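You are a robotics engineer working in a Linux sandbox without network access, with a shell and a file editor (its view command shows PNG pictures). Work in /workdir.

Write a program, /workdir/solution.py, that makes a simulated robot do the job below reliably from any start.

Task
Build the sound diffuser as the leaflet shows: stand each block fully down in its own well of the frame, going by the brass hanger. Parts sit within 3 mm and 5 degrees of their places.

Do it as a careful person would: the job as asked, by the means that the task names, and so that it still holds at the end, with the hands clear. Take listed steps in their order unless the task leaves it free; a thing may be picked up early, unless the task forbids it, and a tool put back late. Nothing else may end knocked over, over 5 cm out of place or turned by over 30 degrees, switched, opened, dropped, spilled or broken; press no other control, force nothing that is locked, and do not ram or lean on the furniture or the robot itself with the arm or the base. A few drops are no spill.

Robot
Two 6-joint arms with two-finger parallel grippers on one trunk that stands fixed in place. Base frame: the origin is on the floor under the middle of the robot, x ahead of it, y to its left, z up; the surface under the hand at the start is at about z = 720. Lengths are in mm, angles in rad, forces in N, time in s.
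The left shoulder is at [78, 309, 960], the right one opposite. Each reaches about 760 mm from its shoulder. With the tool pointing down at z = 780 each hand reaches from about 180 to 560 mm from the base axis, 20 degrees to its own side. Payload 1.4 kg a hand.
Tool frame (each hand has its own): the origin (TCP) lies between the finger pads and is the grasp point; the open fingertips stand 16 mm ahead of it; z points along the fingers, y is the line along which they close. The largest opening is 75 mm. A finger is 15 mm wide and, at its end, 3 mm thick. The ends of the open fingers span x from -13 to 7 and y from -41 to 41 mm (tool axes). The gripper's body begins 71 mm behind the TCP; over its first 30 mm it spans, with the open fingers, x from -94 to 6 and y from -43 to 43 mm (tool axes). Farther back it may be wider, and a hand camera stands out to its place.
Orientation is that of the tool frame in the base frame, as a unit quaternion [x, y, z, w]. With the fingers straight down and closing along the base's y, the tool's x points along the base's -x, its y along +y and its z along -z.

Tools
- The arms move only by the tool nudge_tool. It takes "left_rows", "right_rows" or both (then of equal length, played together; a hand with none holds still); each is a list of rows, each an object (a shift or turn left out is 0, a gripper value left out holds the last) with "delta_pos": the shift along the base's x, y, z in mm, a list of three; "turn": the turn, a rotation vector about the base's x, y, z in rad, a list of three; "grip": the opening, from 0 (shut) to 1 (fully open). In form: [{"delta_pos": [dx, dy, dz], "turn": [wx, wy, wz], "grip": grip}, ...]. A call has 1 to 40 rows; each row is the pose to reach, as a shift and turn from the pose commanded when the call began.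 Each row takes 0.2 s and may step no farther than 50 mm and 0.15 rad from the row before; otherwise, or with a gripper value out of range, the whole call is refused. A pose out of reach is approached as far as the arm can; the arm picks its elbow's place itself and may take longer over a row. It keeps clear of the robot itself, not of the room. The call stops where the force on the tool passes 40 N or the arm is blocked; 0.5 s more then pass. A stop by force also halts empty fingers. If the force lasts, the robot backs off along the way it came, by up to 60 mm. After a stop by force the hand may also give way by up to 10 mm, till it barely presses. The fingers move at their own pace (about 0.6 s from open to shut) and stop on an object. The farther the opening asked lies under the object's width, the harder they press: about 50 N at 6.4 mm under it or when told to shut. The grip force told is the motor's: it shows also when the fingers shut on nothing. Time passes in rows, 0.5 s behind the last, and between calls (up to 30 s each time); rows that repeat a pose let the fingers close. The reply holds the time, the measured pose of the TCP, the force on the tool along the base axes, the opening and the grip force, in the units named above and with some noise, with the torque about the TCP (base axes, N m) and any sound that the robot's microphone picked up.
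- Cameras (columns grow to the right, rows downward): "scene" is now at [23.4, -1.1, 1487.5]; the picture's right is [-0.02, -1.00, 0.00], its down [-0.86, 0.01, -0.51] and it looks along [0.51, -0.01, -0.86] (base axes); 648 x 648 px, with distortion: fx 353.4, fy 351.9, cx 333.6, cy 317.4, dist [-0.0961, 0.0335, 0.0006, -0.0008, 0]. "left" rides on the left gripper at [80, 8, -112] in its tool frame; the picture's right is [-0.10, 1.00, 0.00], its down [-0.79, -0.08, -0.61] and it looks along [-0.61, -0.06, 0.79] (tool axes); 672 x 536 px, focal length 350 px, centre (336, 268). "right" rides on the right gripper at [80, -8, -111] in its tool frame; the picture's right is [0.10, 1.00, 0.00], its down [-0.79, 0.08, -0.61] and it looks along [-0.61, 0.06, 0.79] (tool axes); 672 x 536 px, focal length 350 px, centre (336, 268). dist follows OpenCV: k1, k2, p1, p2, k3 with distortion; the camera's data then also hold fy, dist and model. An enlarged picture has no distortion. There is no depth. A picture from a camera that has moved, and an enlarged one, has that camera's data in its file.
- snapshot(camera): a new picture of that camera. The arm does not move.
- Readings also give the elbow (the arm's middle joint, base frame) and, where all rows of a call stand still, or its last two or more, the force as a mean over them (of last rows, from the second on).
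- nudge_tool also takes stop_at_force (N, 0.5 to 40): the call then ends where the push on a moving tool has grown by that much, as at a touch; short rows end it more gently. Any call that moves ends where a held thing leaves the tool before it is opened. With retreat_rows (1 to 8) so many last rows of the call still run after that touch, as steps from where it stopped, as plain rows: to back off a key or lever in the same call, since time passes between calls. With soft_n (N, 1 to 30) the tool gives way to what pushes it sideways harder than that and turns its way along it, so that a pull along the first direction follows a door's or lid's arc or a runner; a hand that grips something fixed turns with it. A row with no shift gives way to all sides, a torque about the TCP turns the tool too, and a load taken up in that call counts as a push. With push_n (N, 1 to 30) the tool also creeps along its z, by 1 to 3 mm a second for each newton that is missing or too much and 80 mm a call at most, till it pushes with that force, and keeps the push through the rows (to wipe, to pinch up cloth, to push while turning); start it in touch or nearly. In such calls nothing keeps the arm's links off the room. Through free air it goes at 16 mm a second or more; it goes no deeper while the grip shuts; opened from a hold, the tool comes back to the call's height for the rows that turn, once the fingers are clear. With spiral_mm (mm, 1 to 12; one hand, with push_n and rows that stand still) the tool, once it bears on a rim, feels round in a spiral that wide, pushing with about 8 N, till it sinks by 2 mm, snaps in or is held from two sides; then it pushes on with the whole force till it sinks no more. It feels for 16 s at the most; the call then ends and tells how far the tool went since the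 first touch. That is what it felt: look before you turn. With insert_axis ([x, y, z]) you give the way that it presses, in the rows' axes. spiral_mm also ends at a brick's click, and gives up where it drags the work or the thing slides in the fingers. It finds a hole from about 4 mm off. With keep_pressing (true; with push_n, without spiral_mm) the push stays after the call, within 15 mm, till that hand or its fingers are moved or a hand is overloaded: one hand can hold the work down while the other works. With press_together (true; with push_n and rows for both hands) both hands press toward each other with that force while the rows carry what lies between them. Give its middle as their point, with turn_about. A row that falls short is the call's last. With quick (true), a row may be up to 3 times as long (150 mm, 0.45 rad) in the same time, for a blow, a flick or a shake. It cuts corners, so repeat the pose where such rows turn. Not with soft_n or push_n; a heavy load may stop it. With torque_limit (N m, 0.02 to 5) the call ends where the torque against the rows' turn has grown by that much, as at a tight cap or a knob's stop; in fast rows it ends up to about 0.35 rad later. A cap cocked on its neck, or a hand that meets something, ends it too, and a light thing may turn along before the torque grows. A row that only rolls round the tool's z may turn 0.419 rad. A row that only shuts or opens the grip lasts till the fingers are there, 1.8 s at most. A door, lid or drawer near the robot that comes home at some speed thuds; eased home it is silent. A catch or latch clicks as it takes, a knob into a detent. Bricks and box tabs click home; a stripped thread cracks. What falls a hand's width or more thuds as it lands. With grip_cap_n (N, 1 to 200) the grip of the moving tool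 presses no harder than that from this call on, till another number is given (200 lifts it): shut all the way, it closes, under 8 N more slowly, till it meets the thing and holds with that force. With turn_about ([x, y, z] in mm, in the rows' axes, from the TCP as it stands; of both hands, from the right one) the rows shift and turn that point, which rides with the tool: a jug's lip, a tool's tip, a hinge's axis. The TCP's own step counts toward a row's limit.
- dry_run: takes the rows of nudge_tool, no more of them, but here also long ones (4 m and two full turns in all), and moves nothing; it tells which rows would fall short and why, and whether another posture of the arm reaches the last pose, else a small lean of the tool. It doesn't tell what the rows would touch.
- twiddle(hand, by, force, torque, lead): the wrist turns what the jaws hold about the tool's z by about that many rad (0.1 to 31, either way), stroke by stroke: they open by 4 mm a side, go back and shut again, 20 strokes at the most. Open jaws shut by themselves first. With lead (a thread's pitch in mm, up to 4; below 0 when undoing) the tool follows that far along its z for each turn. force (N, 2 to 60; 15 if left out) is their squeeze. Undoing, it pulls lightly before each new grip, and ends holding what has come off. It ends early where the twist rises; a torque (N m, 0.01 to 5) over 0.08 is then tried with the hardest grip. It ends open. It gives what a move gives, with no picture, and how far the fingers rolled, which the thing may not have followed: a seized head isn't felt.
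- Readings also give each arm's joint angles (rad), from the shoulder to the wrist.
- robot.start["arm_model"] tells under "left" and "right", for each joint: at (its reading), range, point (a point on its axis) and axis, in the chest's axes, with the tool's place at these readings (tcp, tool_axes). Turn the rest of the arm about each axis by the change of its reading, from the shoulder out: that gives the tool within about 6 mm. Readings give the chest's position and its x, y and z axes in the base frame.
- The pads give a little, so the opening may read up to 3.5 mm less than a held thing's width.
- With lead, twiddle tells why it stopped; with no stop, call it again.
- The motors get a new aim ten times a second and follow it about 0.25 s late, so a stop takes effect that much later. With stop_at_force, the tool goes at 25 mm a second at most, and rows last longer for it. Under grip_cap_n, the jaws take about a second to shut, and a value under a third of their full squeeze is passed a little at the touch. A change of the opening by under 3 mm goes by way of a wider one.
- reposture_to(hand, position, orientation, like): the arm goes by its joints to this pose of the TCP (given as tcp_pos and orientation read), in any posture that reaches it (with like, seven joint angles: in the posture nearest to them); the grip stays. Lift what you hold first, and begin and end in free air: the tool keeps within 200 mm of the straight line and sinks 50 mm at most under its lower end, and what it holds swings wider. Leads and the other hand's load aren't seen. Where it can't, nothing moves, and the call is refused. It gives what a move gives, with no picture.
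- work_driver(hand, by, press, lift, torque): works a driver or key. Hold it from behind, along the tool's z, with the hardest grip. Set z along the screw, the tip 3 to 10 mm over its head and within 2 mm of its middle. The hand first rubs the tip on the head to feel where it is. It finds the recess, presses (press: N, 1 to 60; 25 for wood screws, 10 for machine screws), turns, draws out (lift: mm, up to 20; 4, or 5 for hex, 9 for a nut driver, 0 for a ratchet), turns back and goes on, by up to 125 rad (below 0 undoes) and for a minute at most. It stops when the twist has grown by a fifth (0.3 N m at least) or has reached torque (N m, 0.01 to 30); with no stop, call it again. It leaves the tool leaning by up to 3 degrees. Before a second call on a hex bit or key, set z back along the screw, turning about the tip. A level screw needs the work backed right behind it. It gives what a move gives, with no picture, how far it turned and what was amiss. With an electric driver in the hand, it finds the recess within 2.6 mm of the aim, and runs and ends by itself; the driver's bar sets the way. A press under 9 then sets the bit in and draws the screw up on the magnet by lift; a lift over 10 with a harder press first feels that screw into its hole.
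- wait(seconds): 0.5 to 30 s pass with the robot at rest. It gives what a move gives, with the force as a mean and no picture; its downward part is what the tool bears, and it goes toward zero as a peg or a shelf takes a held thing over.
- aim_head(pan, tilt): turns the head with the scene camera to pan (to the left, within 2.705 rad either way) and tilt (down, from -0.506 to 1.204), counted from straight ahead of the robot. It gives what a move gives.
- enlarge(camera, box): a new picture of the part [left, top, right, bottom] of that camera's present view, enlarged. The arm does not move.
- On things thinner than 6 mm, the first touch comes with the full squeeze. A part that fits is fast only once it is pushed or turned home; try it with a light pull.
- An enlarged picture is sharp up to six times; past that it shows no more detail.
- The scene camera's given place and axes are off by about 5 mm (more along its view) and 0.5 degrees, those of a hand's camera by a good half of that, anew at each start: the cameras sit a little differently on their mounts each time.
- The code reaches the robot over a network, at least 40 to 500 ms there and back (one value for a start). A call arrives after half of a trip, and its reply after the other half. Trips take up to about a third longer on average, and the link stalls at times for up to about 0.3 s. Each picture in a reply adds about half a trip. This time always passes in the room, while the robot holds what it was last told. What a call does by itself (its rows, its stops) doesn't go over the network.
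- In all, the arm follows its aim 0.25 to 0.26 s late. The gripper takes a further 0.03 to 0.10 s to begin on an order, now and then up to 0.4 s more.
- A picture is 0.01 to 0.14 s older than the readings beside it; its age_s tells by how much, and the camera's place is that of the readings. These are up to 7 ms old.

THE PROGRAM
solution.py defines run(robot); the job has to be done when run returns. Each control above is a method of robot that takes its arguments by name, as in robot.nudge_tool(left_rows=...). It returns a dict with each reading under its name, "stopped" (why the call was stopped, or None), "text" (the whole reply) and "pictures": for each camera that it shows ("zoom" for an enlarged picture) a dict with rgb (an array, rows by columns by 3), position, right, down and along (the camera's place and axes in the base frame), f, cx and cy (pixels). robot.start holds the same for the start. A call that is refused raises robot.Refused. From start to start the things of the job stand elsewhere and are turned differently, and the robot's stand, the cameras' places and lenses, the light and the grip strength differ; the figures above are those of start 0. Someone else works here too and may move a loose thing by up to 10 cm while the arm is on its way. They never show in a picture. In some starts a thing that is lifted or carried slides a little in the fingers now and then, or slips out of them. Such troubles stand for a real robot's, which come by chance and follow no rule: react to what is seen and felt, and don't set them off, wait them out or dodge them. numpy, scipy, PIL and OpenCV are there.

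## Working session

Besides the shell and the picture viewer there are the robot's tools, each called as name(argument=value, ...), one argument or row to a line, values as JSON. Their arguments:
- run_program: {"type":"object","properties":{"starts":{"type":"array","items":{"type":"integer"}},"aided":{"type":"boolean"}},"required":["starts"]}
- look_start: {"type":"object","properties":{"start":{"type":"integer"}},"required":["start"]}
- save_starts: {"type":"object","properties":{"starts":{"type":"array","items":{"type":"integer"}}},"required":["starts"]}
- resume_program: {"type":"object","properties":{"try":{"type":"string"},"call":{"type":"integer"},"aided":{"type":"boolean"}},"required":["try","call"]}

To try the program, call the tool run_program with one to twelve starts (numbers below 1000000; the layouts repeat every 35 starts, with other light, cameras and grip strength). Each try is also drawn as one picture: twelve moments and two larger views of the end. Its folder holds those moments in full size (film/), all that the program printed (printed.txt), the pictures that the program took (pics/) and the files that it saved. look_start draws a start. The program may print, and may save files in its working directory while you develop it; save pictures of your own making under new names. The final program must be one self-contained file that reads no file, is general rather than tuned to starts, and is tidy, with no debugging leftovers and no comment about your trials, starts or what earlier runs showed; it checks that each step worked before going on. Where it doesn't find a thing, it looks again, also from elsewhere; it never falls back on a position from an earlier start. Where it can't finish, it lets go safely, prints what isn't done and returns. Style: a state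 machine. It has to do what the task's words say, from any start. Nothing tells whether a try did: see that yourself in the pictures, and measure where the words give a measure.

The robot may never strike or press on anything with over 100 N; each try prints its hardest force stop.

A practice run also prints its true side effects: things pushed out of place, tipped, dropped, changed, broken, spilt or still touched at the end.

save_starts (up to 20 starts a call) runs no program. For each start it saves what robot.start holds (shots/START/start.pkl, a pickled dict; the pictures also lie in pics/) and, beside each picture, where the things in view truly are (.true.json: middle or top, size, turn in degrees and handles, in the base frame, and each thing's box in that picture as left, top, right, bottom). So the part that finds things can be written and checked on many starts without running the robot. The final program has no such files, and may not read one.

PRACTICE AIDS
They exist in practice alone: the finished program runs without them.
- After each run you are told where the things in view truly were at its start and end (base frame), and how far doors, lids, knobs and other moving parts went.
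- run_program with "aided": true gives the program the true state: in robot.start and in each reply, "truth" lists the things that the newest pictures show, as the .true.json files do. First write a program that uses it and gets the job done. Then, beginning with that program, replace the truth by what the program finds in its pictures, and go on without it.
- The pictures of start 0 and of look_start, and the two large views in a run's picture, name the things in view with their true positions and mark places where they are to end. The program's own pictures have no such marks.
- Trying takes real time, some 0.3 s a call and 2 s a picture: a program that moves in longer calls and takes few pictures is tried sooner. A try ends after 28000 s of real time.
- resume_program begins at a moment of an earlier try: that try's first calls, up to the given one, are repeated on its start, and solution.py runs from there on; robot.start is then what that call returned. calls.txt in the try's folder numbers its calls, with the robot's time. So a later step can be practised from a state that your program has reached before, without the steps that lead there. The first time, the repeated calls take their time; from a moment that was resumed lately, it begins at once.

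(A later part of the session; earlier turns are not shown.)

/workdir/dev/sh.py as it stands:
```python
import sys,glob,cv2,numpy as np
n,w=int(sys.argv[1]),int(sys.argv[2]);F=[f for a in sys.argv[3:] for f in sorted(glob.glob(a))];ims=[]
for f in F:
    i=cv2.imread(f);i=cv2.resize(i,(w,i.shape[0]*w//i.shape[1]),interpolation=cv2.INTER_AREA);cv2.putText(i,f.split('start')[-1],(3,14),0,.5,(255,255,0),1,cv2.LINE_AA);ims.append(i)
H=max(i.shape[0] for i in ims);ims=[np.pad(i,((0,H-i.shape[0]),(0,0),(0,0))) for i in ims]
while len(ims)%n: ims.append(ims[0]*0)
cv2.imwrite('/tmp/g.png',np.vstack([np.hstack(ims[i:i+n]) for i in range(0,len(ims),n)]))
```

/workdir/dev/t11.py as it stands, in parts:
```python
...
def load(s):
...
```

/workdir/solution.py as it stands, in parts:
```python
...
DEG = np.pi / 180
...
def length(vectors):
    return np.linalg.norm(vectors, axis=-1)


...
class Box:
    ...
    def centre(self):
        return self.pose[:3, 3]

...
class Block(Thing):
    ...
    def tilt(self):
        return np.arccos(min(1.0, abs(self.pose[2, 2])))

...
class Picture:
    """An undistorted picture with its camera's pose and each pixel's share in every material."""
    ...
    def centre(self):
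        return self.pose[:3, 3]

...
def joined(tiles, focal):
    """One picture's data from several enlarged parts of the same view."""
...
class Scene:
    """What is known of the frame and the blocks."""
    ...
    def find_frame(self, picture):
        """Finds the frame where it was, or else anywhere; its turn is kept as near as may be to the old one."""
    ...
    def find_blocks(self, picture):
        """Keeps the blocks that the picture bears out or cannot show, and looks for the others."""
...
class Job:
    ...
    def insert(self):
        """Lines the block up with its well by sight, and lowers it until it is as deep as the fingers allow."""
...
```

run_program(
  starts=[25,26,27,28,29],
)

```text
start 25: the program ran to its end; ended at 440 s after 285 calls; force stops 0; side effects: none; picture: runs/028_start25/film.png
truly, at the start (base frame, mm): diffuser frame middle [516.0, -38.0, 738.0], turned -96.0 degrees; red diffuser block middle [628.0, 268.0, 770.0], turned -6.0 degrees; yellow diffuser block middle [510.0, 303.0, 750.0], turned -15.0 degrees; blue diffuser block middle [491.0, 182.0, 765.0], turned 4.0 degrees; brown diffuser block middle [439.0, 108.0, 745.0], turned -90.0 degrees; blue diffuser block middle [518.0, -292.0, 765.0], turned -90.0 degrees; yellow diffuser block middle [442.0, -216.0, 755.0], turned -90.0 degrees; yellow diffuser block middle [516.0, 108.0, 755.0], turned -90.0 degrees; red diffuser block middle [518.0, -216.0, 775.0], turned -90.0 degrees; brown diffuser block middle [359.0, -245.0, 740.0], turned -19.0 degrees; orange t-shirt middle [648.0, 422.0, 755.0], its own corners (two of the hem, then the upper outer ends) [[653.0, 502.0, 722.0], [671.0, 427.0, 721.0], [550.0, 405.0, 721.0],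 [721.0, 482.0, 723.0]], the middle of its top edge [596.0, 330.0, 722.0], 17% lying open; square block tray middle [480.0, -254.0, 726.0], turned -90.0 degrees
truly, at the end (base frame, mm): diffuser frame middle [516.0, -38.0, 738.0], turned -96.0 degrees; red diffuser block middle [585.0, 6.0, 788.0], turned -6.0 degrees; yellow diffuser block middle [525.0, -89.0, 768.0], turned -6.0 degrees; blue diffuser block middle [530.0, -40.0, 778.0], turned -6.0 degrees; brown diffuser block middle [536.0, 10.0, 758.0], turned -96.0 degrees; blue diffuser block middle [574.0, -94.0, 778.0], turned -96.0 degrees; yellow diffuser block middle [580.0, -44.0, 768.0], turned -96.0 degrees; yellow diffuser block middle [485.0, 16.0, 768.0], turned -6.0 degrees; red diffuser block middle [480.0, -34.0, 788.0], turned -96.0 degrees; brown diffuser block middle [474.0, -83.0, 758.0], turned -6.0 degrees; orange t-shirt middle [648.0, 422.0, 755.0], its own corners (two of the hem, then the upper outer ends) [[653.0, 502.0, 722.0], [671.0, 427.0, 721.0], [550.0, 405.0, 721.0], [721.0, 482.0, 723.0]], the middle of its top edge [596.0, 330.0, 722.0], 17% lying open; square block tray middle [480.0, -254.0, 726.0], turned -90.0 degrees

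start 26: the program ran to its end; ended at 562 s after 287 calls; force stops 0; side effects: none; picture: runs/028_start26/film.png
truly, at the start (base frame, mm): diffuser frame middle [565.0, -88.0, 738.0], turned -95.0 degrees; red diffuser block middle [643.0, 96.0, 775.0], turned -90.0 degrees; yellow diffuser block middle [507.0, 226.0, 750.0], turned 51.0 degrees; blue diffuser block middle [676.0, 232.0, 760.0], turned -180.0 degrees; brown diffuser block middle [489.0, 58.0, 745.0], turned -90.0 degrees; blue diffuser block middle [568.0, -342.0, 765.0], turned -90.0 degrees; yellow diffuser block middle [378.0, -263.0, 750.0], turned -155.0 degrees; yellow diffuser block middle [566.0, 58.0, 755.0], turned -90.0 degrees; red diffuser block middle [533.0, -267.0, 775.0], turned -21.0 degrees; brown diffuser block middle [492.0, -342.0, 745.0], turned -90.0 degrees; square block tray middle [530.0, -304.0, 726.0], turned -90.0 degrees; long block tray middle [566.0, 96.0, 726.0], turned -90.0 degrees; orange t-shirt middle [698.0, 372.0, 755.0], its own corners (two of the hem, then the upper outer ends) [[703.0, 452.0, 722.0], [721.0, 377.0, 721.0], [600.0, 355.0, 721.0], [771.0, 432.0, 723.0]], the middle of its top edge [646.0, 280.0, 722.0], 17% lying open
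truly, at the end (base frame, mm): diffuser frame middle [565.0, -88.0, 738.0], turned -95.0 degrees; red diffuser block middle [528.0, -85.0, 788.0], turned -95.0 degrees; yellow diffuser block middle [533.0, -34.0, 768.0], turned 85.0 degrees; blue diffuser block middle [579.0, -89.0, 778.0], turned 85.0 degrees; brown diffuser block middle [584.0, -39.0, 758.0], turned -95.0 degrees; blue diffuser block middle [623.0, -144.0, 778.0], turned -95.0 degrees; yellow diffuser block middle [629.0, -93.0, 768.0], turned 175.0 degrees; yellow diffuser block middle [574.0, -139.0, 768.0], turned -95.0 degrees; red diffuser block middle [633.0, -43.0, 788.0], turned -5.0 degrees; brown diffuser block middle [524.0, -135.0, 758.0], turned -95.0 degrees; square block tray middle [530.0, -304.0, 726.0], turned -90.0 degrees; orange t-shirt middle [698.0, 372.0, 755.0], its own corners (two of the hem, then the upper outer ends) [[703.0, 452.0, 722.0], [721.0, 377.0, 721.0], [600.0, 355.0, 721.0], [771.0, 432.0, 723.0]], the middle of its top edge [646.0, 280.0, 722.0], 17% lying open

start 27: the program ran to its end; ended at 590 s after 293 calls; force stops 0; side effects: none; picture: runs/028_start27/film.png
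truly, at the start (base frame, mm): diffuser frame middle [522.0, -67.0, 738.0], turned -89.0 degrees; red diffuser block middle [608.0, 140.0, 775.0], turned -87.0 degrees; yellow diffuser block middle [342.0, 210.0, 750.0], turned 99.0 degrees; blue diffuser block middle [529.0, 174.0, 765.0], turned -87.0 degrees; brown diffuser block middle [367.0, 116.0, 740.0], turned -89.0 degrees; blue diffuser block middle [541.0, -425.0, 760.0], turned -76.0 degrees; yellow diffuser block middle [442.0, -216.0, 755.0], turned -90.0 degrees; yellow diffuser block middle [534.0, 98.0, 755.0], turned -87.0 degrees; red diffuser block middle [518.0, -216.0, 775.0], turned -90.0 degrees; brown diffuser block middle [337.0, -296.0, 740.0], turned -93.0 degrees; square block tray middle [480.0, -254.0, 726.0], turned -90.0 degrees; orange t-shirt middle [648.0, 422.0, 755.0], its own corners (two of the hem, then the upper outer ends) [[653.0, 502.0, 722.0], [671.0, 427.0, 721.0], [550.0, 405.0, 721.0], [721.0, 482.0, 723.0]], the middle of its top edge [596.0, 330.0, 722.0], 17% lying open
truly, at the end (base frame, mm): diffuser frame middle [522.0, -67.0, 738.0], turned -89.0 degrees; red diffuser block middle [486.0, -67.0, 788.0], turned -89.0 degrees; yellow diffuser block middle [537.0, -117.0, 768.0], turned 2.0 degrees; blue diffuser block middle [536.0, -67.0, 778.0], turned -89.0 degrees; brown diffuser block middle [535.0, -17.0, 758.0], turned -178.0 degrees; blue diffuser block middle [587.0, -115.0, 778.0], turned -89.0 degrees; yellow diffuser block middle [586.0, -65.0, 768.0], turned -89.0 degrees; yellow diffuser block middle [485.0, -18.0, 768.0], turned -88.0 degrees; red diffuser block middle [584.0, -14.0, 788.0], turned -89.0 degrees; brown diffuser block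 middle [486.0, -118.0, 758.0], turned 1.0 degrees; orange t-shirt middle [648.0, 422.0, 755.0], its own corners (two of the hem, then the upper outer ends) [[653.0, 502.0, 722.0], [671.0, 427.0, 721.0], [550.0, 405.0, 721.0], [721.0, 482.0, 723.0]], the middle of its top edge [596.0, 330.0, 722.0], 17% lying open; square block tray middle [480.0, -254.0, 726.0], turned -90.0 degrees

start 28: the program ran to its end; ended at 651 s after 295 calls; force stops 0; side effects: none; picture: runs/028_start28/film.png
truly, at the start (base frame, mm): diffuser frame middle [529.0, -82.0, 738.0], turned -89.0 degrees; red diffuser block middle [611.0, 71.0, 775.0], turned 75.0 degrees; yellow diffuser block middle [456.0, 141.0, 755.0], turned -92.0 degrees; blue diffuser block middle [536.0, 127.0, 765.0], turned 163.0 degrees; brown diffuser block middle [345.0, 133.0, 740.0], turned -77.0 degrees; blue diffuser block middle [518.0, -341.0, 765.0], turned -90.0 degrees; yellow diffuser block middle [336.0, -242.0, 750.0], turned 26.0 degrees; yellow diffuser block middle [530.0, 62.0, 755.0], turned -92.0 degrees; red diffuser block middle [509.0, -273.0, 775.0], turned -75.0 degrees; brown diffuser block middle [353.0, -388.0, 740.0], turned 176.0 degrees; square block tray middle [480.0, -303.0, 726.0], turned -90.0 degrees; orange t-shirt middle [648.0, 372.0, 755.0], its own corners (two of the hem, then the upper outer ends) [[653.0, 452.0, 722.0], [671.0, 377.0, 721.0], [550.0, 355.0, 721.0], [721.0, 432.0, 723.0]], the middle of its top edge [596.0, 280.0, 722.0], 17% lying open; long block tray middle [532.0, 100.0, 726.0], turned -92.0 degrees
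truly, at the end (base frame, mm): diffuser frame middle [529.0, -82.0, 738.0], turned -89.0 degrees; red diffuser block middle [493.0, -83.0, 788.0], turned 91.0 degrees; yellow diffuser block middle [544.0, -133.0, 768.0], turned -89.0 degrees; blue diffuser block middle [544.0, -83.0, 778.0], turned 91.0 degrees; brown diffuser block middle [494.0, -133.0, 758.0], turned -90.0 degrees; blue diffuser block middle [595.0, -132.0, 778.0], turned 1.0 degrees; yellow diffuser block middle [594.0, -82.0, 768.0], turned 1.0 degrees; yellow diffuser block middle [493.0, -32.0, 768.0], turned -89.0 degrees; red diffuser block middle [593.0, -32.0, 788.0], turned -89.0 degrees; brown diffuser block middle [543.0, -33.0, 758.0], turned -179.0 degrees; square block tray middle [480.0, -303.0, 726.0], turned -90.0 degrees; orange t-shirt middle [648.0, 372.0, 755.0], its own corners (two of the hem, then the upper outer ends) [[653.0, 452.0, 722.0], [671.0, 377.0, 721.0], [550.0, 355.0, 721.0], [721.0, 432.0, 723.0]], the middle of its top edge [596.0, 280.0, 722.0], 17% lying open

start 29: the program ran to its end; ended at 543 s after 314 calls; force stops 0; side effects: none; picture: runs/028_start29/film.png
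truly, at the start (base frame, mm): diffuser frame middle [505.0, -103.0, 738.0], turned -90.0 degrees; red diffuser block middle [601.0, 55.0, 775.0], turned 0.0 degrees; yellow diffuser block middle [449.0, 132.0, 755.0], turned -94.0 degrees; blue diffuser block middle [525.0, 127.0, 765.0], turned -94.0 degrees; brown diffuser block middle [444.0, 56.0, 745.0], turned -94.0 degrees; blue diffuser block middle [520.0, -499.0, 760.0], turned 130.0 degrees; yellow diffuser block middle [437.0, -268.0, 755.0], turned -92.0 degrees; yellow diffuser block middle [520.0, 51.0, 755.0], turned -94.0 degrees; red diffuser block middle [496.0, -273.0, 775.0], turned -92.0 degrees; brown diffuser block middle [460.0, -336.0, 745.0], turned -165.0 degrees; orange t-shirt middle [648.0, 372.0, 755.0], its own corners (two of the hem, then the upper outer ends) [[653.0, 452.0, 722.0], [671.0, 377.0, 721.0], [550.0, 355.0, 721.0], [721.0, 432.0, 723.0]], the middle of its top edge [596.0, 280.0, 722.0], 17% lying open; square block tray middle [473.0, -308.0, 726.0], turned -92.0 degrees
truly, at the end (base frame, mm): diffuser frame middle [505.0, -103.0, 738.0], turned -90.0 degrees; red diffuser block middle [469.0, -103.0, 788.0], turned 0.0 degrees; yellow diffuser block middle [469.0, -52.0, 768.0], turned -90.0 degrees; blue diffuser block middle [519.0, -103.0, 778.0], turned 180.0 degrees; brown diffuser block middle [519.0, -53.0, 758.0], turned -90.0 degrees; blue diffuser block middle [569.0, -153.0, 778.0], turned 180.0 degrees; yellow diffuser block middle [569.0, -103.0, 768.0], turned -90.0 degrees; yellow diffuser block middle [519.0, -153.0, 768.0], turned -90.0 degrees; red diffuser block middle [569.0, -53.0, 788.0], turned -91.0 degrees; brown diffuser block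 middle [468.0, -153.0, 758.0], turned -90.0 degrees; square block tray middle [473.0, -308.0, 726.0], turned -92.0 degrees; orange t-shirt middle [648.0, 372.0, 755.0], its own corners (two of the hem, then the upper outer ends) [[653.0, 452.0, 722.0], [671.0, 377.0, 721.0], [550.0, 355.0, 721.0], [721.0, 432.0, 723.0]], the middle of its top edge [596.0, 280.0, 722.0], 17% lying open
```

```bash
cd /workdir; wc -c runs/02[78]_*/printed.txt; cat runs/02[78]_*/printed.txt; ls runs/027_start20/film; ls runs/027_start20/pics | tail -8
```

```text
0 runs/027_start20/printed.txt
0 runs/027_start21/printed.txt
0 runs/027_start22/printed.txt
0 runs/027_start23/printed.txt
0 runs/027_start24/printed.txt
0 runs/028_start25/printed.txt
0 runs/028_start26/printed.txt
0 runs/028_start27/printed.txt
0 runs/028_start28/printed.txt
0 runs/028_start29/printed.txt
0 total
00_0s.png
01_25s.png
02_48s.png
03_79s.png
04_101s.png
05_131s.png
06_163s.png
07_205s.png
08_261s.png
09_324s.png
10_405s.png
11_481s.png
324_right.json
324_right.png
326_zoom.json
326_zoom.png
327_zoom.json
327_zoom.png
328_zoom.json
328_zoom.png
```

```bash
cd /workdir && cat > dev/measure.py <<'EOF'
import numpy as np,sys
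PLAN={(-1,-1):'n',(-1,0):'r',(-1,1):'y',(0,-1):'y',(0,0):'b',(0,1):'n',(1,-1):'b',(1,0):'y',(1,1):'r'}
ZS=dict(n=758,y=768,b=778,r=788);ORDER='rybnbyyrn'
for line in sys.stdin:
    s,rest=line.split(':');v=[list(map(float,p.split())) for p in rest.split(';')]
    fx,fy,yaw=v[0];a=np.radians(yaw+90);ex=np.array([np.cos(a),np.sin(a)]);ey=np.array([-ex[1],ex[0]]);c=np.array([fx,fy])+14*ex
    worst=0;turn=0;wells={}
    for col,(x,y,z,t) in zip(ORDER,v[1:]):
        p=np.array([x,y])-c;l=np.array([p@ex,p@ey]);w=tuple(np.round(l/50.4).astype(int));wells[w]=col
        worst=max(worst,np.linalg.norm([*(l-50.4*np.array(w)),z-ZS[col]]));turn=max(turn,abs((t-yaw+45)%90-45))
    print(s,'pattern ok' if wells==PLAN else 'WRONG','worst %.1f mm %.0f deg'%(worst,turn))
EOF
python3 dev/measure.py <<'EOF'
20: 519 -53 -99; 590 -12 788 81; 525 -105 768 -99; 532 -55 778 -98; 475 -97 758 82; 574 -112 778 -99; 583 -62 768 -99; 491 2 768 -99; 483 -48 788 -99; 540 -5 758 171
21: 508 -103 -93; 575 -56 788 -93; 520 -154 768 -93; 522 -104 778 177; 525 -54 758 -3; 570 -157 778 -93; 572 -106 768 -93; 475 -50 768 -93; 473 -101 788 177; 469 -150 758 177
22: 531 -111 -96; 496 -107 788 -96; 540 -162 768 -96; 545 -112 778 -96; 550 -62 758 174; 590 -167 778 -6; 596 -117 768 174; 501 -57 768 -6; 600 -67 788 -96; 490 -156 758 84
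23: 521 -7 -77; 573 56 788 -168; 546 -54 768 -78; 535 -4 778 -168; 523 45 758 13; 595 -42 778 -78; 583 7 768 -167; 475 34 768 -77; 486 -16 788 -77; 497 -65 758 13
24: 571 -57 -76; 536 -66 788 -166; 632 -41 768 -76; 584 -53 778 -166; 571 -4 758 14; 645 -90 778 14; 597 -102 768 -76; 524 -17 768 104; 620 8 788 -76; 548 -114 758 -166
25: 516 -38 -96; 585 6 788 -6; 525 -89 768 -6; 530 -40 778 -6; 536 10 758 -96; 574 -94 778 -96; 580 -44 768 -96; 485 16 768 -6; 480 -34 788 -96; 474 -83 758 -6
26: 565 -88 -95; 528 -85 788 -95; 533 -34 768 85; 579 -89 778 85; 584 -39 758 -95; 623 -144 778 -95; 629 -93 768 175; 574 -139 768 -95; 633 -43 788 -5; 524 -135 758 -95
27: 522 -67 -89; 486 -67 788 -89; 537 -117 768 2; 536 -67 778 -89; 535 -17 758 -178; 587 -115 778 -89; 586 -65 768 -89; 485 -18 768 -88; 584 -14 788 -89; 486 -118 758 1
28: 529 -82 -89; 493 -83 788 91; 544 -133 768 -89; 544 -83 778 91; 494 -133 758 -90; 595 -132 778 1; 594 -82 768 1; 493 -32 768 -89; 593 -32 788 -89; 543 -33 758 -179
29: 505 -103 -90; 469 -103 788 0; 469 -52 768 -90; 519 -103 778 180; 519 -53 758 -90; 569 -153 778 180; 569 -103 768 -90; 519 -153 768 -90; 569 -53 788 -91; 468 -153 758 -90
EOF
head -c 900 runs/027_start20/calls.txt; echo; grep -il "stop\|left the\|thud" runs/026_start44/calls.txt; grep -i "stopped\|thud" runs/026_start44/calls.txt | cut -c1-250 | head -5
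python3 - <<'EOF'
import cv2,glob,numpy as np
ims=[]
for r in sorted(glob.glob('/workdir/runs/02[78]_*')):
    f=sorted(glob.glob(r+'/pics/*_zoom.png'))[-2];im=cv2.imread(f);im=cv2.resize(im,(400,400),interpolation=cv2.INTER_AREA);cv2.putText(im,r[-2:],(5,390),0,0.8,(0,255,255),2);ims.append(im)
cv2.imwrite('/tmp/ends.png',np.vstack([np.hstack(ims[:5]),np.hstack(ims[5:])]))
EOF
```

```text
20 pattern ok worst 1.4 mm 1 deg
21 pattern ok worst 1.4 mm 0 deg
22 pattern ok worst 1.4 mm 0 deg
23 pattern ok worst 1.0 mm 1 deg
24 pattern ok worst 1.6 mm 0 deg
25 pattern ok worst 1.4 mm 0 deg
26 pattern ok worst 1.8 mm 0 deg
27 pattern ok worst 2.1 mm 1 deg
28 pattern ok worst 1.9 mm 1 deg
29 pattern ok worst 0.7 mm 1 deg
1 1.2 s aim_head
2 1.4 s snapshot
3 4.0 s nudge_tool
4 4.2 s enlarge
5 4.5 s enlarge
6 4.8 s enlarge
7 13.8 s nudge_tool
8 18.3 s nudge_tool
9 18.5 s snapshot
10 19.3 s snapshot
11 23.7 s nudge_tool
12 23.9 s snapshot
13 24.7 s snapshot
14 29.4 s nudge_tool
15 29.7 s snapshot
16 30.4 s snapshot
17 36.4 s nudge_tool
18 37.6 s nudge_tool
19 41.8 s nudge_tool
20 42.0 s snapshot
21 45.2 s nudge_tool
22 45.4 s snapshot
23 48.1 s nudge_tool
24 49.7 s nudge_tool
25 51.2 s nudge_tool
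26 51.4 s enlarge
27 56.8 s nudge_tool
28 57.0 s snapshot
29 60.6 s nudge_tool
30 60.8 s enlarge
31 62.8 s nudge_tool
32 62.9 s enlarge
33 65.2 s nudge_tool
34 65.4 s enlarge
35 67.4 s nudge_tool
36 67.6 s enlarge
37 69.2 s nudge_tool
38 69.4 s enlarge
39 71.1 s nudge_tool
40 72.8 s nudge_tool
41 73.0 s snapshot
42 79.1 s nudge_tool
43 79.3 s enlarge
44 79.6 s enlarge
45 80.0 s enlarge
46 82.0 s nudge_tool
47 85.5 s
```

View /tmp/ends.png

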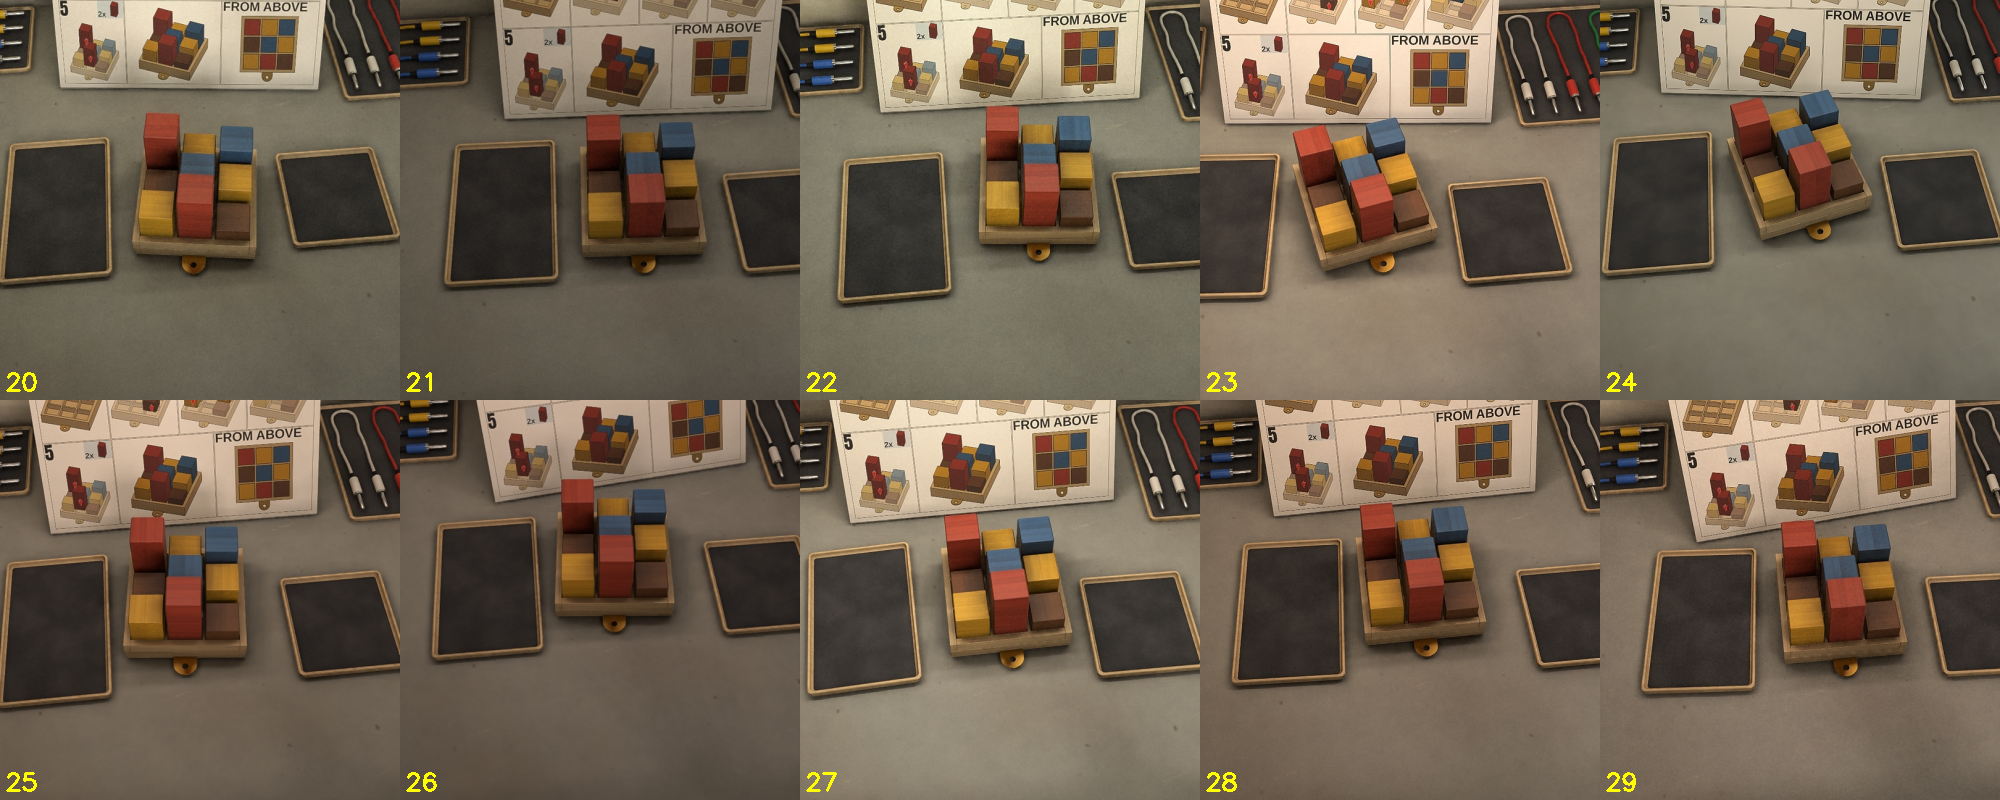

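run_program(
  starts=[30,31,32,33,34],
)

```text
start 30: the program ran to its end; ended at 719 s after 410 calls; force stops 0; side effects: none; picture: runs/029_start30/film.png
truly, at the start (base frame, mm): diffuser frame middle [489.0, -105.0, 738.0], turned 86.0 degrees; red diffuser block middle [598.0, 104.0, 775.0], turned -92.0 degrees; yellow diffuser block middle [341.0, 129.0, 750.0], turned -147.0 degrees; blue diffuser block middle [466.0, 146.0, 765.0], turned -63.0 degrees; brown diffuser block middle [442.0, 72.0, 745.0], turned -92.0 degrees; blue diffuser block middle [471.0, -424.0, 760.0], turned 123.0 degrees; yellow diffuser block middle [442.0, -266.0, 755.0], turned -90.0 degrees; yellow diffuser block middle [519.0, 69.0, 755.0], turned -92.0 degrees; red diffuser block middle [510.0, -274.0, 775.0], turned 135.0 degrees; brown diffuser block middle [372.0, -312.0, 740.0], turned -165.0 degrees; square block tray middle [480.0, -304.0, 726.0], turned -90.0 degrees; orange t-shirt middle [648.0, 372.0, 755.0], its own corners (two of the hem, then the upper outer ends) [[653.0, 452.0, 722.0], [671.0, 377.0, 721.0], [550.0, 355.0, 721.0], [721.0, 432.0, 723.0]], the middle of its top edge [596.0, 280.0, 722.0], 17% lying open; white patch plug middle [716.0, -384.0, 732.0], turned -90.0 degrees; long block tray middle [521.0, 107.0, 726.0], turned -92.0 degrees
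truly, at the end (base frame, mm): diffuser frame middle [489.0, -105.0, 738.0], turned 86.0 degrees; red diffuser block middle [421.0, -151.0, 788.0], turned -95.0 degrees; yellow diffuser block middle [425.0, -101.0, 768.0], turned 86.0 degrees; blue diffuser block middle [429.0, -51.0, 778.0], turned -4.0 degrees; brown diffuser block middle [471.0, -154.0, 758.0], turned 176.0 degrees; blue diffuser block middle [474.0, -104.0, 778.0], turned 176.0 degrees; yellow diffuser block middle [521.0, -158.0, 768.0], turned -94.0 degrees; yellow diffuser block middle [479.0, -54.0, 768.0], turned -94.0 degrees; red diffuser block middle [524.0, -108.0, 788.0], turned 86.0 degrees; brown diffuser block middle [529.0, -58.0, 758.0], turned 176.0 degrees; square block tray middle [480.0, -304.0, 726.0], turned -90.0 degrees; orange t-shirt middle [648.0, 372.0, 755.0], its own corners (two of the hem, then the upper outer ends) [[653.0, 452.0, 722.0], [671.0, 377.0, 721.0], [550.0, 355.0, 721.0], [721.0, 432.0, 723.0]], the middle of its top edge [596.0, 280.0, 722.0], 17% lying open

start 31: the program ran to its end; ended at 454 s after 267 calls; force stops 0; side effects: none; picture: runs/029_start31/film.png
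truly, at the start (base frame, mm): diffuser frame middle [499.0, -93.0, 738.0], turned -86.0 degrees; red diffuser block middle [590.0, 118.0, 775.0], turned -5.0 degrees; yellow diffuser block middle [466.0, 243.0, 750.0], turned -112.0 degrees; blue diffuser block middle [514.0, 145.0, 765.0], turned -89.0 degrees; brown diffuser block middle [437.0, 68.0, 745.0], turned -89.0 degrees; blue diffuser block middle [526.0, -335.0, 765.0], turned 114.0 degrees; yellow diffuser block middle [442.0, -266.0, 755.0], turned -90.0 degrees; yellow diffuser block middle [514.0, 69.0, 755.0], turned -89.0 degrees; red diffuser block middle [518.0, -266.0, 775.0], turned -90.0 degrees; brown diffuser block middle [360.0, -284.0, 740.0], turned -178.0 degrees; square block tray middle [480.0, -304.0, 726.0], turned -90.0 degrees; orange t-shirt middle [648.0, 372.0, 755.0], its own corners (two of the hem, then the upper outer ends) [[653.0, 452.0, 722.0], [671.0, 377.0, 721.0], [550.0, 355.0, 721.0], [721.0, 432.0, 723.0]], the middle of its top edge [596.0, 280.0, 722.0], 17% lying open
truly, at the end (base frame, mm): diffuser frame middle [499.0, -93.0, 738.0], turned -86.0 degrees; red diffuser block middle [464.0, -94.0, 788.0], turned 3.0 degrees; yellow diffuser block middle [460.0, -45.0, 768.0], turned -86.0 degrees; blue diffuser block middle [513.0, -92.0, 778.0], turned -87.0 degrees; brown diffuser block middle [467.0, -145.0, 758.0], turned -86.0 degrees; blue diffuser block middle [566.0, -139.0, 778.0], turned -177.0 degrees; yellow diffuser block middle [564.0, -89.0, 768.0], turned -87.0 degrees; yellow diffuser block middle [517.0, -142.0, 768.0], turned -87.0 degrees; red diffuser block middle [561.0, -38.0, 788.0], turned -87.0 degrees; brown diffuser block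 middle [510.0, -42.0, 758.0], turned -176.0 degrees; square block tray middle [480.0, -304.0, 726.0], turned -90.0 degrees; orange t-shirt middle [648.0, 372.0, 755.0], its own corners (two of the hem, then the upper outer ends) [[653.0, 452.0, 722.0], [671.0, 377.0, 721.0], [550.0, 355.0, 721.0], [721.0, 432.0, 723.0]], the middle of its top edge [596.0, 280.0, 722.0], 17% lying open

start 32: the program ran to its end; ended at 517 s after 319 calls; force stops 0; side effects: none; picture: runs/029_start32/film.png
truly, at the start (base frame, mm): diffuser frame middle [569.0, -118.0, 738.0], turned -95.0 degrees; red diffuser block middle [643.0, 91.0, 775.0], turned -88.0 degrees; yellow diffuser block middle [488.0, 125.0, 755.0], turned -88.0 degrees; blue diffuser block middle [565.0, 127.0, 765.0], turned -88.0 degrees; brown diffuser block middle [402.0, -55.0, 740.0], turned -74.0 degrees; blue diffuser block middle [509.0, -421.0, 760.0], turned 99.0 degrees; yellow diffuser block middle [492.0, -266.0, 755.0], turned -90.0 degrees; yellow diffuser block middle [534.0, 54.0, 755.0], turned 157.0 degrees; red diffuser block middle [568.0, -266.0, 775.0], turned -90.0 degrees; brown diffuser block middle [408.0, -342.0, 740.0], turned -98.0 degrees; square block tray middle [530.0, -304.0, 726.0], turned -90.0 degrees; orange t-shirt middle [698.0, 372.0, 755.0], its own corners (two of the hem, then the upper outer ends) [[703.0, 452.0, 722.0], [721.0, 377.0, 721.0], [600.0, 355.0, 721.0], [771.0, 432.0, 723.0]], the middle of its top edge [646.0, 280.0, 722.0], 17% lying open
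truly, at the end (base frame, mm): diffuser frame middle [569.0, -118.0, 738.0], turned -95.0 degrees; red diffuser block middle [532.0, -115.0, 788.0], turned 175.0 degrees; yellow diffuser block middle [537.0, -65.0, 768.0], turned -94.0 degrees; blue diffuser block middle [582.0, -119.0, 778.0], turned 175.0 degrees; brown diffuser block middle [529.0, -165.0, 758.0], turned -95.0 degrees; blue diffuser block middle [628.0, -174.0, 778.0], turned 85.0 degrees; yellow diffuser block middle [633.0, -123.0, 768.0], turned -95.0 degrees; yellow diffuser block middle [579.0, -169.0, 768.0], turned 85.0 degrees; red diffuser block middle [637.0, -73.0, 788.0], turned -95.0 degrees; brown diffuser block middle [587.0, -69.0, 758.0], turned -96.0 degrees; square block tray middle [530.0, -304.0, 726.0], turned -90.0 degrees; orange t-shirt middle [698.0, 372.0, 755.0], its own corners (two of the hem, then the upper outer ends) [[703.0, 452.0, 722.0], [721.0, 377.0, 721.0], [600.0, 355.0, 721.0], [771.0, 432.0, 723.0]], the middle of its top edge [646.0, 280.0, 722.0], 17% lying open

start 33: the program ran to its end; ended at 497 s after 274 calls; force stops 0; side effects: none; picture: runs/029_start33/film.png
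truly, at the start (base frame, mm): diffuser frame middle [517.0, -66.0, 738.0], turned -94.0 degrees; red diffuser block middle [590.0, 106.0, 775.0], turned 142.0 degrees; yellow diffuser block middle [350.0, 163.0, 750.0], turned 129.0 degrees; blue diffuser block middle [471.0, 179.0, 765.0], turned 102.0 degrees; brown diffuser block middle [439.0, 108.0, 745.0], turned -90.0 degrees; blue diffuser block middle [518.0, -292.0, 765.0], turned -90.0 degrees; yellow diffuser block middle [348.0, -293.0, 750.0], turned -170.0 degrees; yellow diffuser block middle [516.0, 108.0, 755.0], turned -90.0 degrees; red diffuser block middle [518.0, -216.0, 775.0], turned -90.0 degrees; brown diffuser block middle [432.0, -362.0, 740.0], turned 29.0 degrees; square block tray middle [480.0, -254.0, 726.0], turned -90.0 degrees; long block tray middle [516.0, 146.0, 726.0], turned -90.0 degrees; diffuser leaflet middle [773.0, -60.0, 853.0], turned -89.0 degrees; orange t-shirt middle [648.0, 422.0, 755.0], its own corners (two of the hem, then the upper outer ends) [[653.0, 502.0, 722.0], [671.0, 427.0, 721.0], [550.0, 405.0, 721.0], [721.0, 482.0, 723.0]], the middle of its top edge [596.0, 330.0, 722.0], 17% lying open; white patch plug middle [716.0, -372.0, 732.0], turned -90.0 degrees
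truly, at the end (base frame, mm): diffuser frame middle [517.0, -66.0, 738.0], turned -94.0 degrees; red diffuser block middle [481.0, -63.0, 788.0], turned 176.0 degrees; yellow diffuser block middle [527.0, -117.0, 768.0], turned 86.0 degrees; blue diffuser block middle [530.0, -67.0, 778.0], turned 87.0 degrees; brown diffuser block middle [478.0, -114.0, 758.0], turned 176.0 degrees; blue diffuser block middle [577.0, -120.0, 778.0], turned -94.0 degrees; yellow diffuser block middle [581.0, -70.0, 768.0], turned 176.0 degrees; yellow diffuser block middle [484.0, -13.0, 768.0], turned -93.0 degrees; red diffuser block middle [584.0, -19.0, 788.0], turned -94.0 degrees; brown diffuser block middle [533.0, -17.0, 758.0], turned -4.0 degrees; orange t-shirt middle [648.0, 422.0, 755.0], its own corners (two of the hem, then the upper outer ends) [[653.0, 502.0, 722.0], [671.0, 427.0, 721.0], [550.0, 405.0, 721.0], [721.0, 482.0, 723.0]], the middle of its top edge [596.0, 330.0, 722.0], 17% lying open; square block tray middle [480.0, -254.0, 726.0], turned -90.0 degrees

start 34: the program ran to its end; ended at 498 s after 313 calls; force stops 0; side effects: none; picture: runs/029_start34/film.png
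truly, at the start (base frame, mm): diffuser frame middle [603.0, -55.0, 738.0], turned 178.0 degrees; red diffuser block middle [649.0, 139.0, 775.0], turned -91.0 degrees; yellow diffuser block middle [395.0, 157.0, 750.0], turned 57.0 degrees; blue diffuser block middle [572.0, 179.0, 765.0], turned -91.0 degrees; brown diffuser block middle [387.0, 68.0, 740.0], turned 154.0 degrees; blue diffuser block middle [555.0, -443.0, 760.0], turned 75.0 degrees; yellow diffuser block middle [492.0, -216.0, 755.0], turned -90.0 degrees; yellow diffuser block middle [571.0, 103.0, 755.0], turned -91.0 degrees; red diffuser block middle [568.0, -216.0, 775.0], turned -90.0 degrees; brown diffuser block middle [408.0, -335.0, 740.0], turned 4.0 degrees; long block tray middle [572.0, 141.0, 726.0], turned -91.0 degrees; square block tray middle [530.0, -254.0, 726.0], turned -90.0 degrees
truly, at the end (base frame, mm): diffuser frame middle [603.0, -55.0, 738.0], turned 178.0 degrees; red diffuser block middle [604.0, -19.0, 788.0], turned -92.0 degrees; yellow diffuser block middle [602.0, -120.0, 768.0], turned -2.0 degrees; blue diffuser block middle [551.0, -118.0, 778.0], turned 178.0 degrees; brown diffuser block middle [653.0, -71.0, 758.0], turned 88.0 degrees; blue diffuser block middle [603.0, -70.0, 778.0], turned 88.0 degrees; yellow diffuser block middle [655.0, -20.0, 768.0], turned -92.0 degrees; yellow diffuser block middle [552.0, -67.0, 768.0], turned -92.0 degrees; red diffuser block middle [651.0, -121.0, 788.0], turned -92.0 degrees; brown diffuser block middle [555.0, -17.0, 758.0], turned -2.0 degrees; orange t-shirt middle [698.0, 422.0, 755.0], its own corners (two of the hem, then the upper outer ends) [[703.0, 502.0, 722.0], [721.0, 427.0, 721.0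], [600.0, 405.0, 721.0], [771.0, 482.0, 723.0]], the middle of its top edge [646.0, 330.0, 722.0], 17% lying open
```

```bash
cd /workdir && python3 dev/measure.py <<'EOF'
30: 489 -105 86; 421 -151 788 -95; 425 -101 768 86; 429 -51 778 -4; 471 -154 758 176; 474 -104 778 176; 521 -158 768 -94; 479 -54 768 -94; 524 -108 788 86; 529 -58 758 176
31: 499 -93 -86; 464 -94 788 3; 460 -45 768 -86; 513 -92 778 -87; 467 -145 758 -86; 566 -139 778 -177; 564 -89 768 -87; 517 -142 768 -87; 561 -38 788 -87; 510 -42 758 -176
32: 569 -118 -95; 532 -115 788 175; 537 -65 768 -94; 582 -119 778 175; 529 -165 758 -95; 628 -174 778 85; 633 -123 768 -95; 579 -169 768 85; 637 -73 788 -95; 587 -69 758 -96
33: 517 -66 -94; 481 -63 788 176; 527 -117 768 86; 530 -67 778 87; 478 -114 758 176; 577 -120 778 -94; 581 -70 768 176; 484 -13 768 -93; 584 -19 788 -94; 533 -17 758 -4
34: 603 -55 178; 604 -19 788 -92; 602 -120 768 -2; 551 -118 778 178; 653 -71 758 88; 603 -70 778 88; 655 -20 768 -92; 552 -67 768 -92; 651 -121 788 -92; 555 -17 758 -2
EOF
cat runs/029_*/printed.txt; sha1sum solution.py runs/029_start34/solution.py; ls runs/029_start30/pics | head -14; cat runs/029_start30/pics/$(ls runs/029_start30/pics | grep zoom.json | tail -1)
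```

```text
30 pattern ok worst 1.4 mm 1 deg
31 pattern ok worst 2.0 mm 1 deg
32 pattern ok worst 1.0 mm 1 deg
33 pattern ok worst 1.5 mm 1 deg
34 pattern ok worst 1.4 mm 0 deg
eff6649299350a24cde1da881ac31352382d0e11  solution.py
eff6649299350a24cde1da881ac31352382d0e11  runs/029_start34/solution.py
000_left.json
000_left.png
000_right.json
000_right.png
000_scene.json
000_scene.png
002_scene.json
002_scene.png
006_zoom.json
006_zoom.png
007_zoom.json
007_zoom.png
008_zoom.json
008_zoom.png
{"position": [26.5, -7.4, 1491.3], "right": [-0.1012, -0.9949, 0.0], "down": [-0.8257, 0.084, -0.5578], "along": [0.555, -0.0565, -0.83], "f": 986.7, "cx": -170.0, "cy": 324.5, "age_s": 0.106}
```

```bash
cd /workdir && cat > dev/after.py <<'EOF'
import sys,glob,json,os
sys.path.insert(0,'/workdir')
from solution import *
def data(f):
    d=json.load(open(f[:-4]+'.json'));d['rgb']=cv2.imread(f)[...,::-1].copy();return d
for run in sys.argv[1:]:
    fs=[f for f in sorted(glob.glob(f'/workdir/runs/{run}/pics/*_zoom.png')) if json.load(open(f[:-4]+'.json'))['position'][2]>1400]
    sc=Scene();prev=[];out=[]
    for k in range(0,len(fs),3):
        tiles=[data(f) for f in fs[k:k+3]]
        if abs(tiles[0]['along'][2]+0.83)>0.02 or abs(tiles[0]['along'][1]+0.055)>0.03: out.append('search');continue
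        p=Picture(joined(tiles,1000.));sc.find_frame(p);sc.find_blocks(p)
        now=[(b.colour,b.centre.copy(),b.tilt()/DEG,b.well) for b in sc.blocks]
        new=[b for b in now if not any(b[0]==a[0] and length((b[1]-a[1])[:2])<14 and (b[0]=='brown' or abs(b[2]-a[2])<40) for a in prev)]
        if prev: out.append(os.path.basename(fs[k])[:3]+':'+(','.join(b[0][:2]+('W' if b[3] else '(%d,%d,%d t%d)'%(*b[1],b[2])) for b in new) or '-')+('?'*(9-len(now))))
        prev=now
    print(run,' '.join(out),flush=True)
EOF
export OMP_NUM_THREADS=1 OPENBLAS_NUM_THREADS=1
(python3 dev/after.py 027_start2{0,1,2,3,4} 028_start2{5,6,7} > /tmp/a.txt 2>&1 & python3 dev/after.py 028_start2{8,9} 029_start3{0,1,2,3,4} > /tmp/b.txt 2>&1; wait); cat /tmp/a.txt /tmp/b.txt
```

```text
027_start20 054:brW 100:brW 130:yeW 140:ye(537,361,750 t0) 169:yeW 202:yeW 230:blW 263:blW 290:reW 326:re(479,-46,792 t1),br(434,-86,828 t65)
027_start21 052:brW 082:brW 113:yeW 143:yeW 185:yeW 212:blW 233:bl(334,-68,761 t0) 261:blW 294:re(370,-48,744 t89) 302:- 339:reW 369:reW
027_start22 032:br(319,21,739 t0) 066:br(545,-63,761 t0) 101:br(483,-154,765 t2) 132:yeW 167:ye(346,-67,748 t0) 196:ye(530,-160,776 t3) 227:yeW 253:bl(579,-164,784 t1) 276:bl(345,-67,756 t0) 304:bl(536,-110,784 t0) 336:reW,ye(577,-114,784 t0) 363:brW,yeW,reW,ye(509,-64,760 t54),re(511,-111,769 t6),bl(564,-112,770 t30)
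027_start23 059:brW 105:brW 138:yeW 170:yeW 199:yeW 242:blW 269:blW 297:reW 326:reW
027_start24 032:br(359,46,741 t0) 064:brW 095:brW 126:yeW 155:yeW 196:yeW 225:blW 245:bl(345,-67,762 t0) 283:blW 311:reW 332:re(345,-72,772 t0) 349:re(438,-576,764 t68) 367:reW
028_start25 063:brW 107:brW 138:yeW 170:yeW 199:yeW 235:bl(569,-89,780 t0) 265:blW 293:re(575,8,794 t0) 322:reW
028_start26 search 061:brW 093:brW 124:yeW 154:yeW 195:yeW 222:blW 244:bl(359,-65,760 t0) 269:blW 299:reW 326:reW
028_start27 052:brW 087:brW 126:yeW 157:yeW 200:yeW 248:blW 275:blW 304:reW 334:reW
028_start28 033:br(344,-449,741 t0) 065:brW 096:brW 129:yeW 160:yeW 203:yeW 229:blW 250:bl(353,-68,761 t0) 281:blW 309:reW 337:reW
028_start29 060:brW 091:brW 122:yeW 152:yeW 196:yeW 224:blW 247:bl(330,-72,760 t0) 275:blW 303:reW 319:- 327:- 355:reW
029_start30 search search search 075:brW 105:brW 116:ye(279,169,750 t0) 134:ye(286,145,744 t88) 153:- 184:yeW 201:ye(456,-56,785 t89) 209:- 230:ye(300,-13,752 t0) 268:yeW 298:yeW 326:blW 353:blW 383:reW 398:re(563,106,749 t89) 406:- 426:re(310,47,772 t0) 453:reW
029_start31 051:brW 083:brW 114:yeW 145:yeW 187:yeW 214:blW 223:bl(492,97,762 t0) 250:blW 278:reW 305:reW
029_start32 051:brW 082:brW 114:yeW 153:yeW 197:yeW 223:blW 244:bl(352,-71,762 t0) 276:blW 308:reW 329:re(350,-72,771 t0) 361:reW
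029_start33 051:brW 083:brW 115:yeW 145:yeW 190:ye(481,-23,772 t0) 219:blW 245:blW 279:reW 311:reW
numpy/linalg/_linalg.py:2828: RuntimeWarning: overflow encountered in multiply
  s = (x.conj() * x).real
/workdir/solution.py:875: RuntimeWarning: overflow encountered in matmul
  thing.pose = move @ thing.pose
/workdir/solution.py:71: RuntimeWarning: invalid value encountered in matmul
  return (points - matrix[:3, 3]) @ matrix[:3, :3]
/workdir/solution.py:62: RuntimeWarning: invalid value encountered in matmul
  return points @ matrix[:3, :3].T + matrix[:3, 3]
/workdir/solution.py:356: RuntimeWarning: invalid value encountered in divide
  return local[..., :2] / np.maximum(local[..., 2:], 1.0) * self.focal + self.middle
/workdir/solution.py:54: RuntimeWarning: invalid value encountered in matmul
  return pose(matrix[:3, :3].T, -matrix[:3, :3].T @ matrix[:3, 3])
/workdir/solution.py:873: RuntimeWarning: invalid value encountered in matmul
  move = place @ inverse(self.frame.pose)
/workdir/solution.py:875: RuntimeWarning: invalid value encountered in matmul
  thing.pose = move @ thing.pose
Traceback (most recent call last):
  File "/workdir/dev/after.py", line 12, in <module>
    p=Picture(joined(tiles,1000.));sc.find_frame(p);sc.find_blocks(p)
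                                                    ~~~~~~~~~~~~~~^^^
  File "/workdir/solution.py", line 933, in find_blocks
    elif not self.stays(picture, block):
             ~~~~~~~~~~^^^^^^^^^^^^^^^^
  File "/workdir/solution.py", line 951, in stays
    return seen.share > 0.6 and not self.frame.well_of(block)
                                    ~~~~~~~~~~~~~~~~~~^^^^^^^
  File "/workdir/solution.py", line 285, in well_of
    well = tuple(int(index) for index in np.round(foot[:2] / WELL_PITCH))
  File "/workdir/solution.py", line 285, in <genexpr>
    well = tuple(int(index) for index in np.round(foot[:2] / WELL_PITCH))
                 ~~~^^^^^^^
ValueError: cannot convert float NaN to integer
```

```bash
cd /workdir && python3 dev/sh.py 5 400 $(ls runs/027_start24/pics/3{3[3-9],4[0-9],5[01]}_*.png)
```

```text
(no output)
```

View /tmp/g.png

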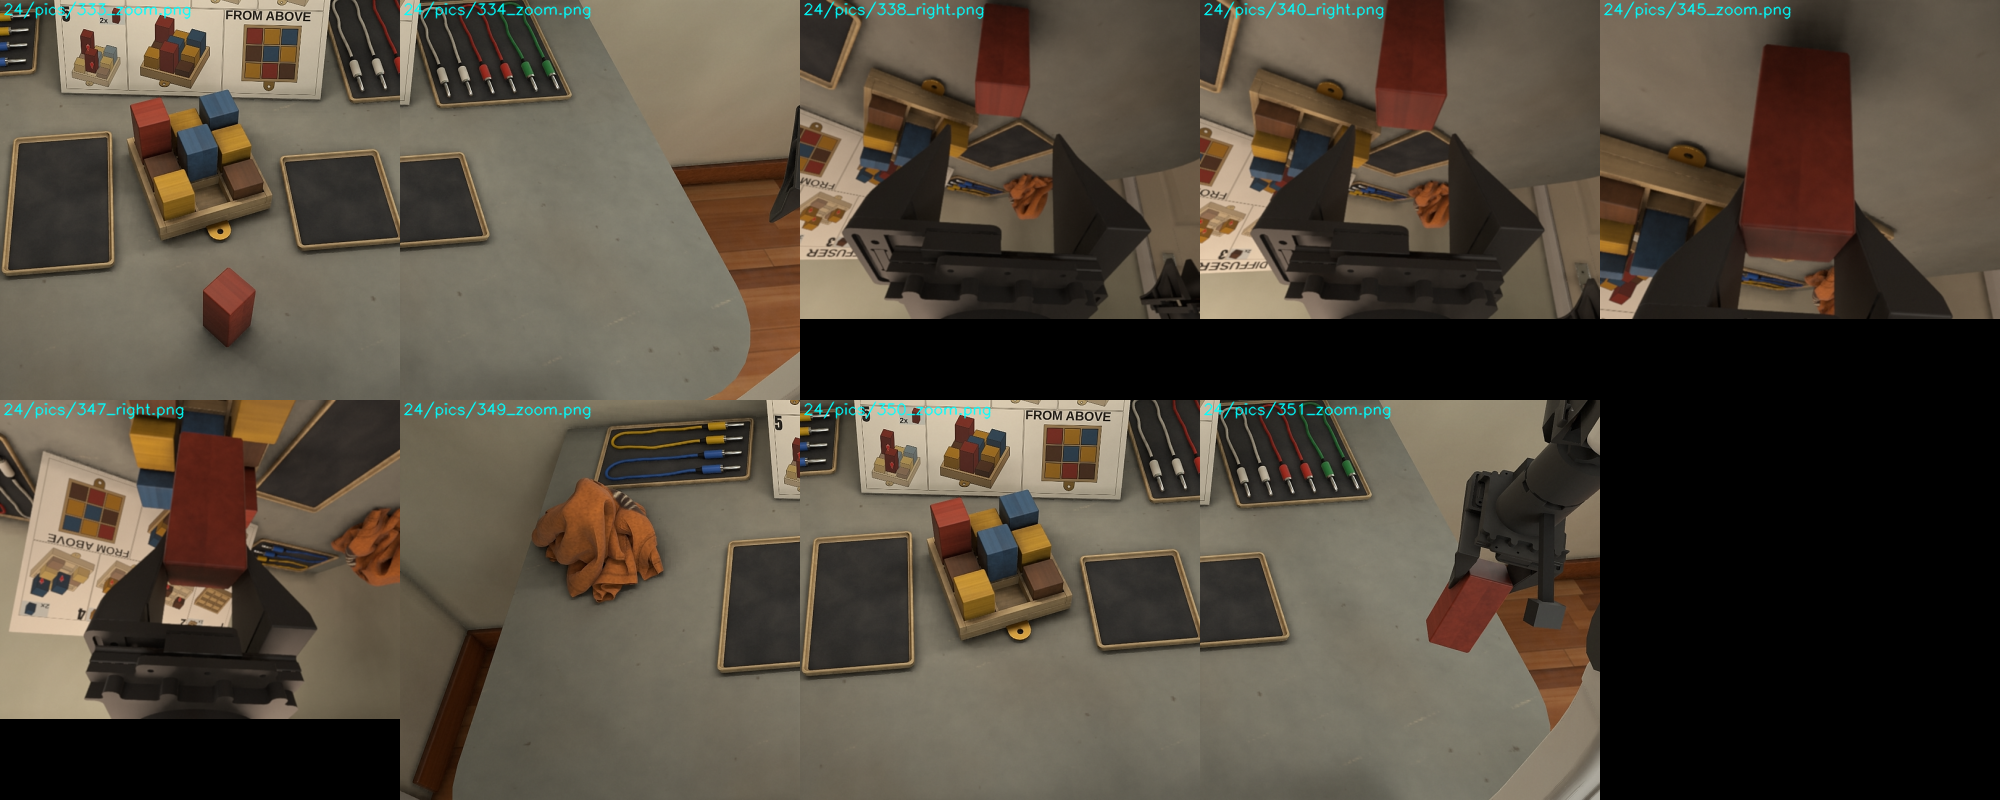

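```bash
cd /workdir && python3 dev/sh.py 6 330 $(ls runs/029_start30/pics/{106,11[0-3],117,12[0-9],13[0-3],135,19[0-9],200,202,39[0-9]}_*.png 2>/dev/null)
```

```text
(no output)
```

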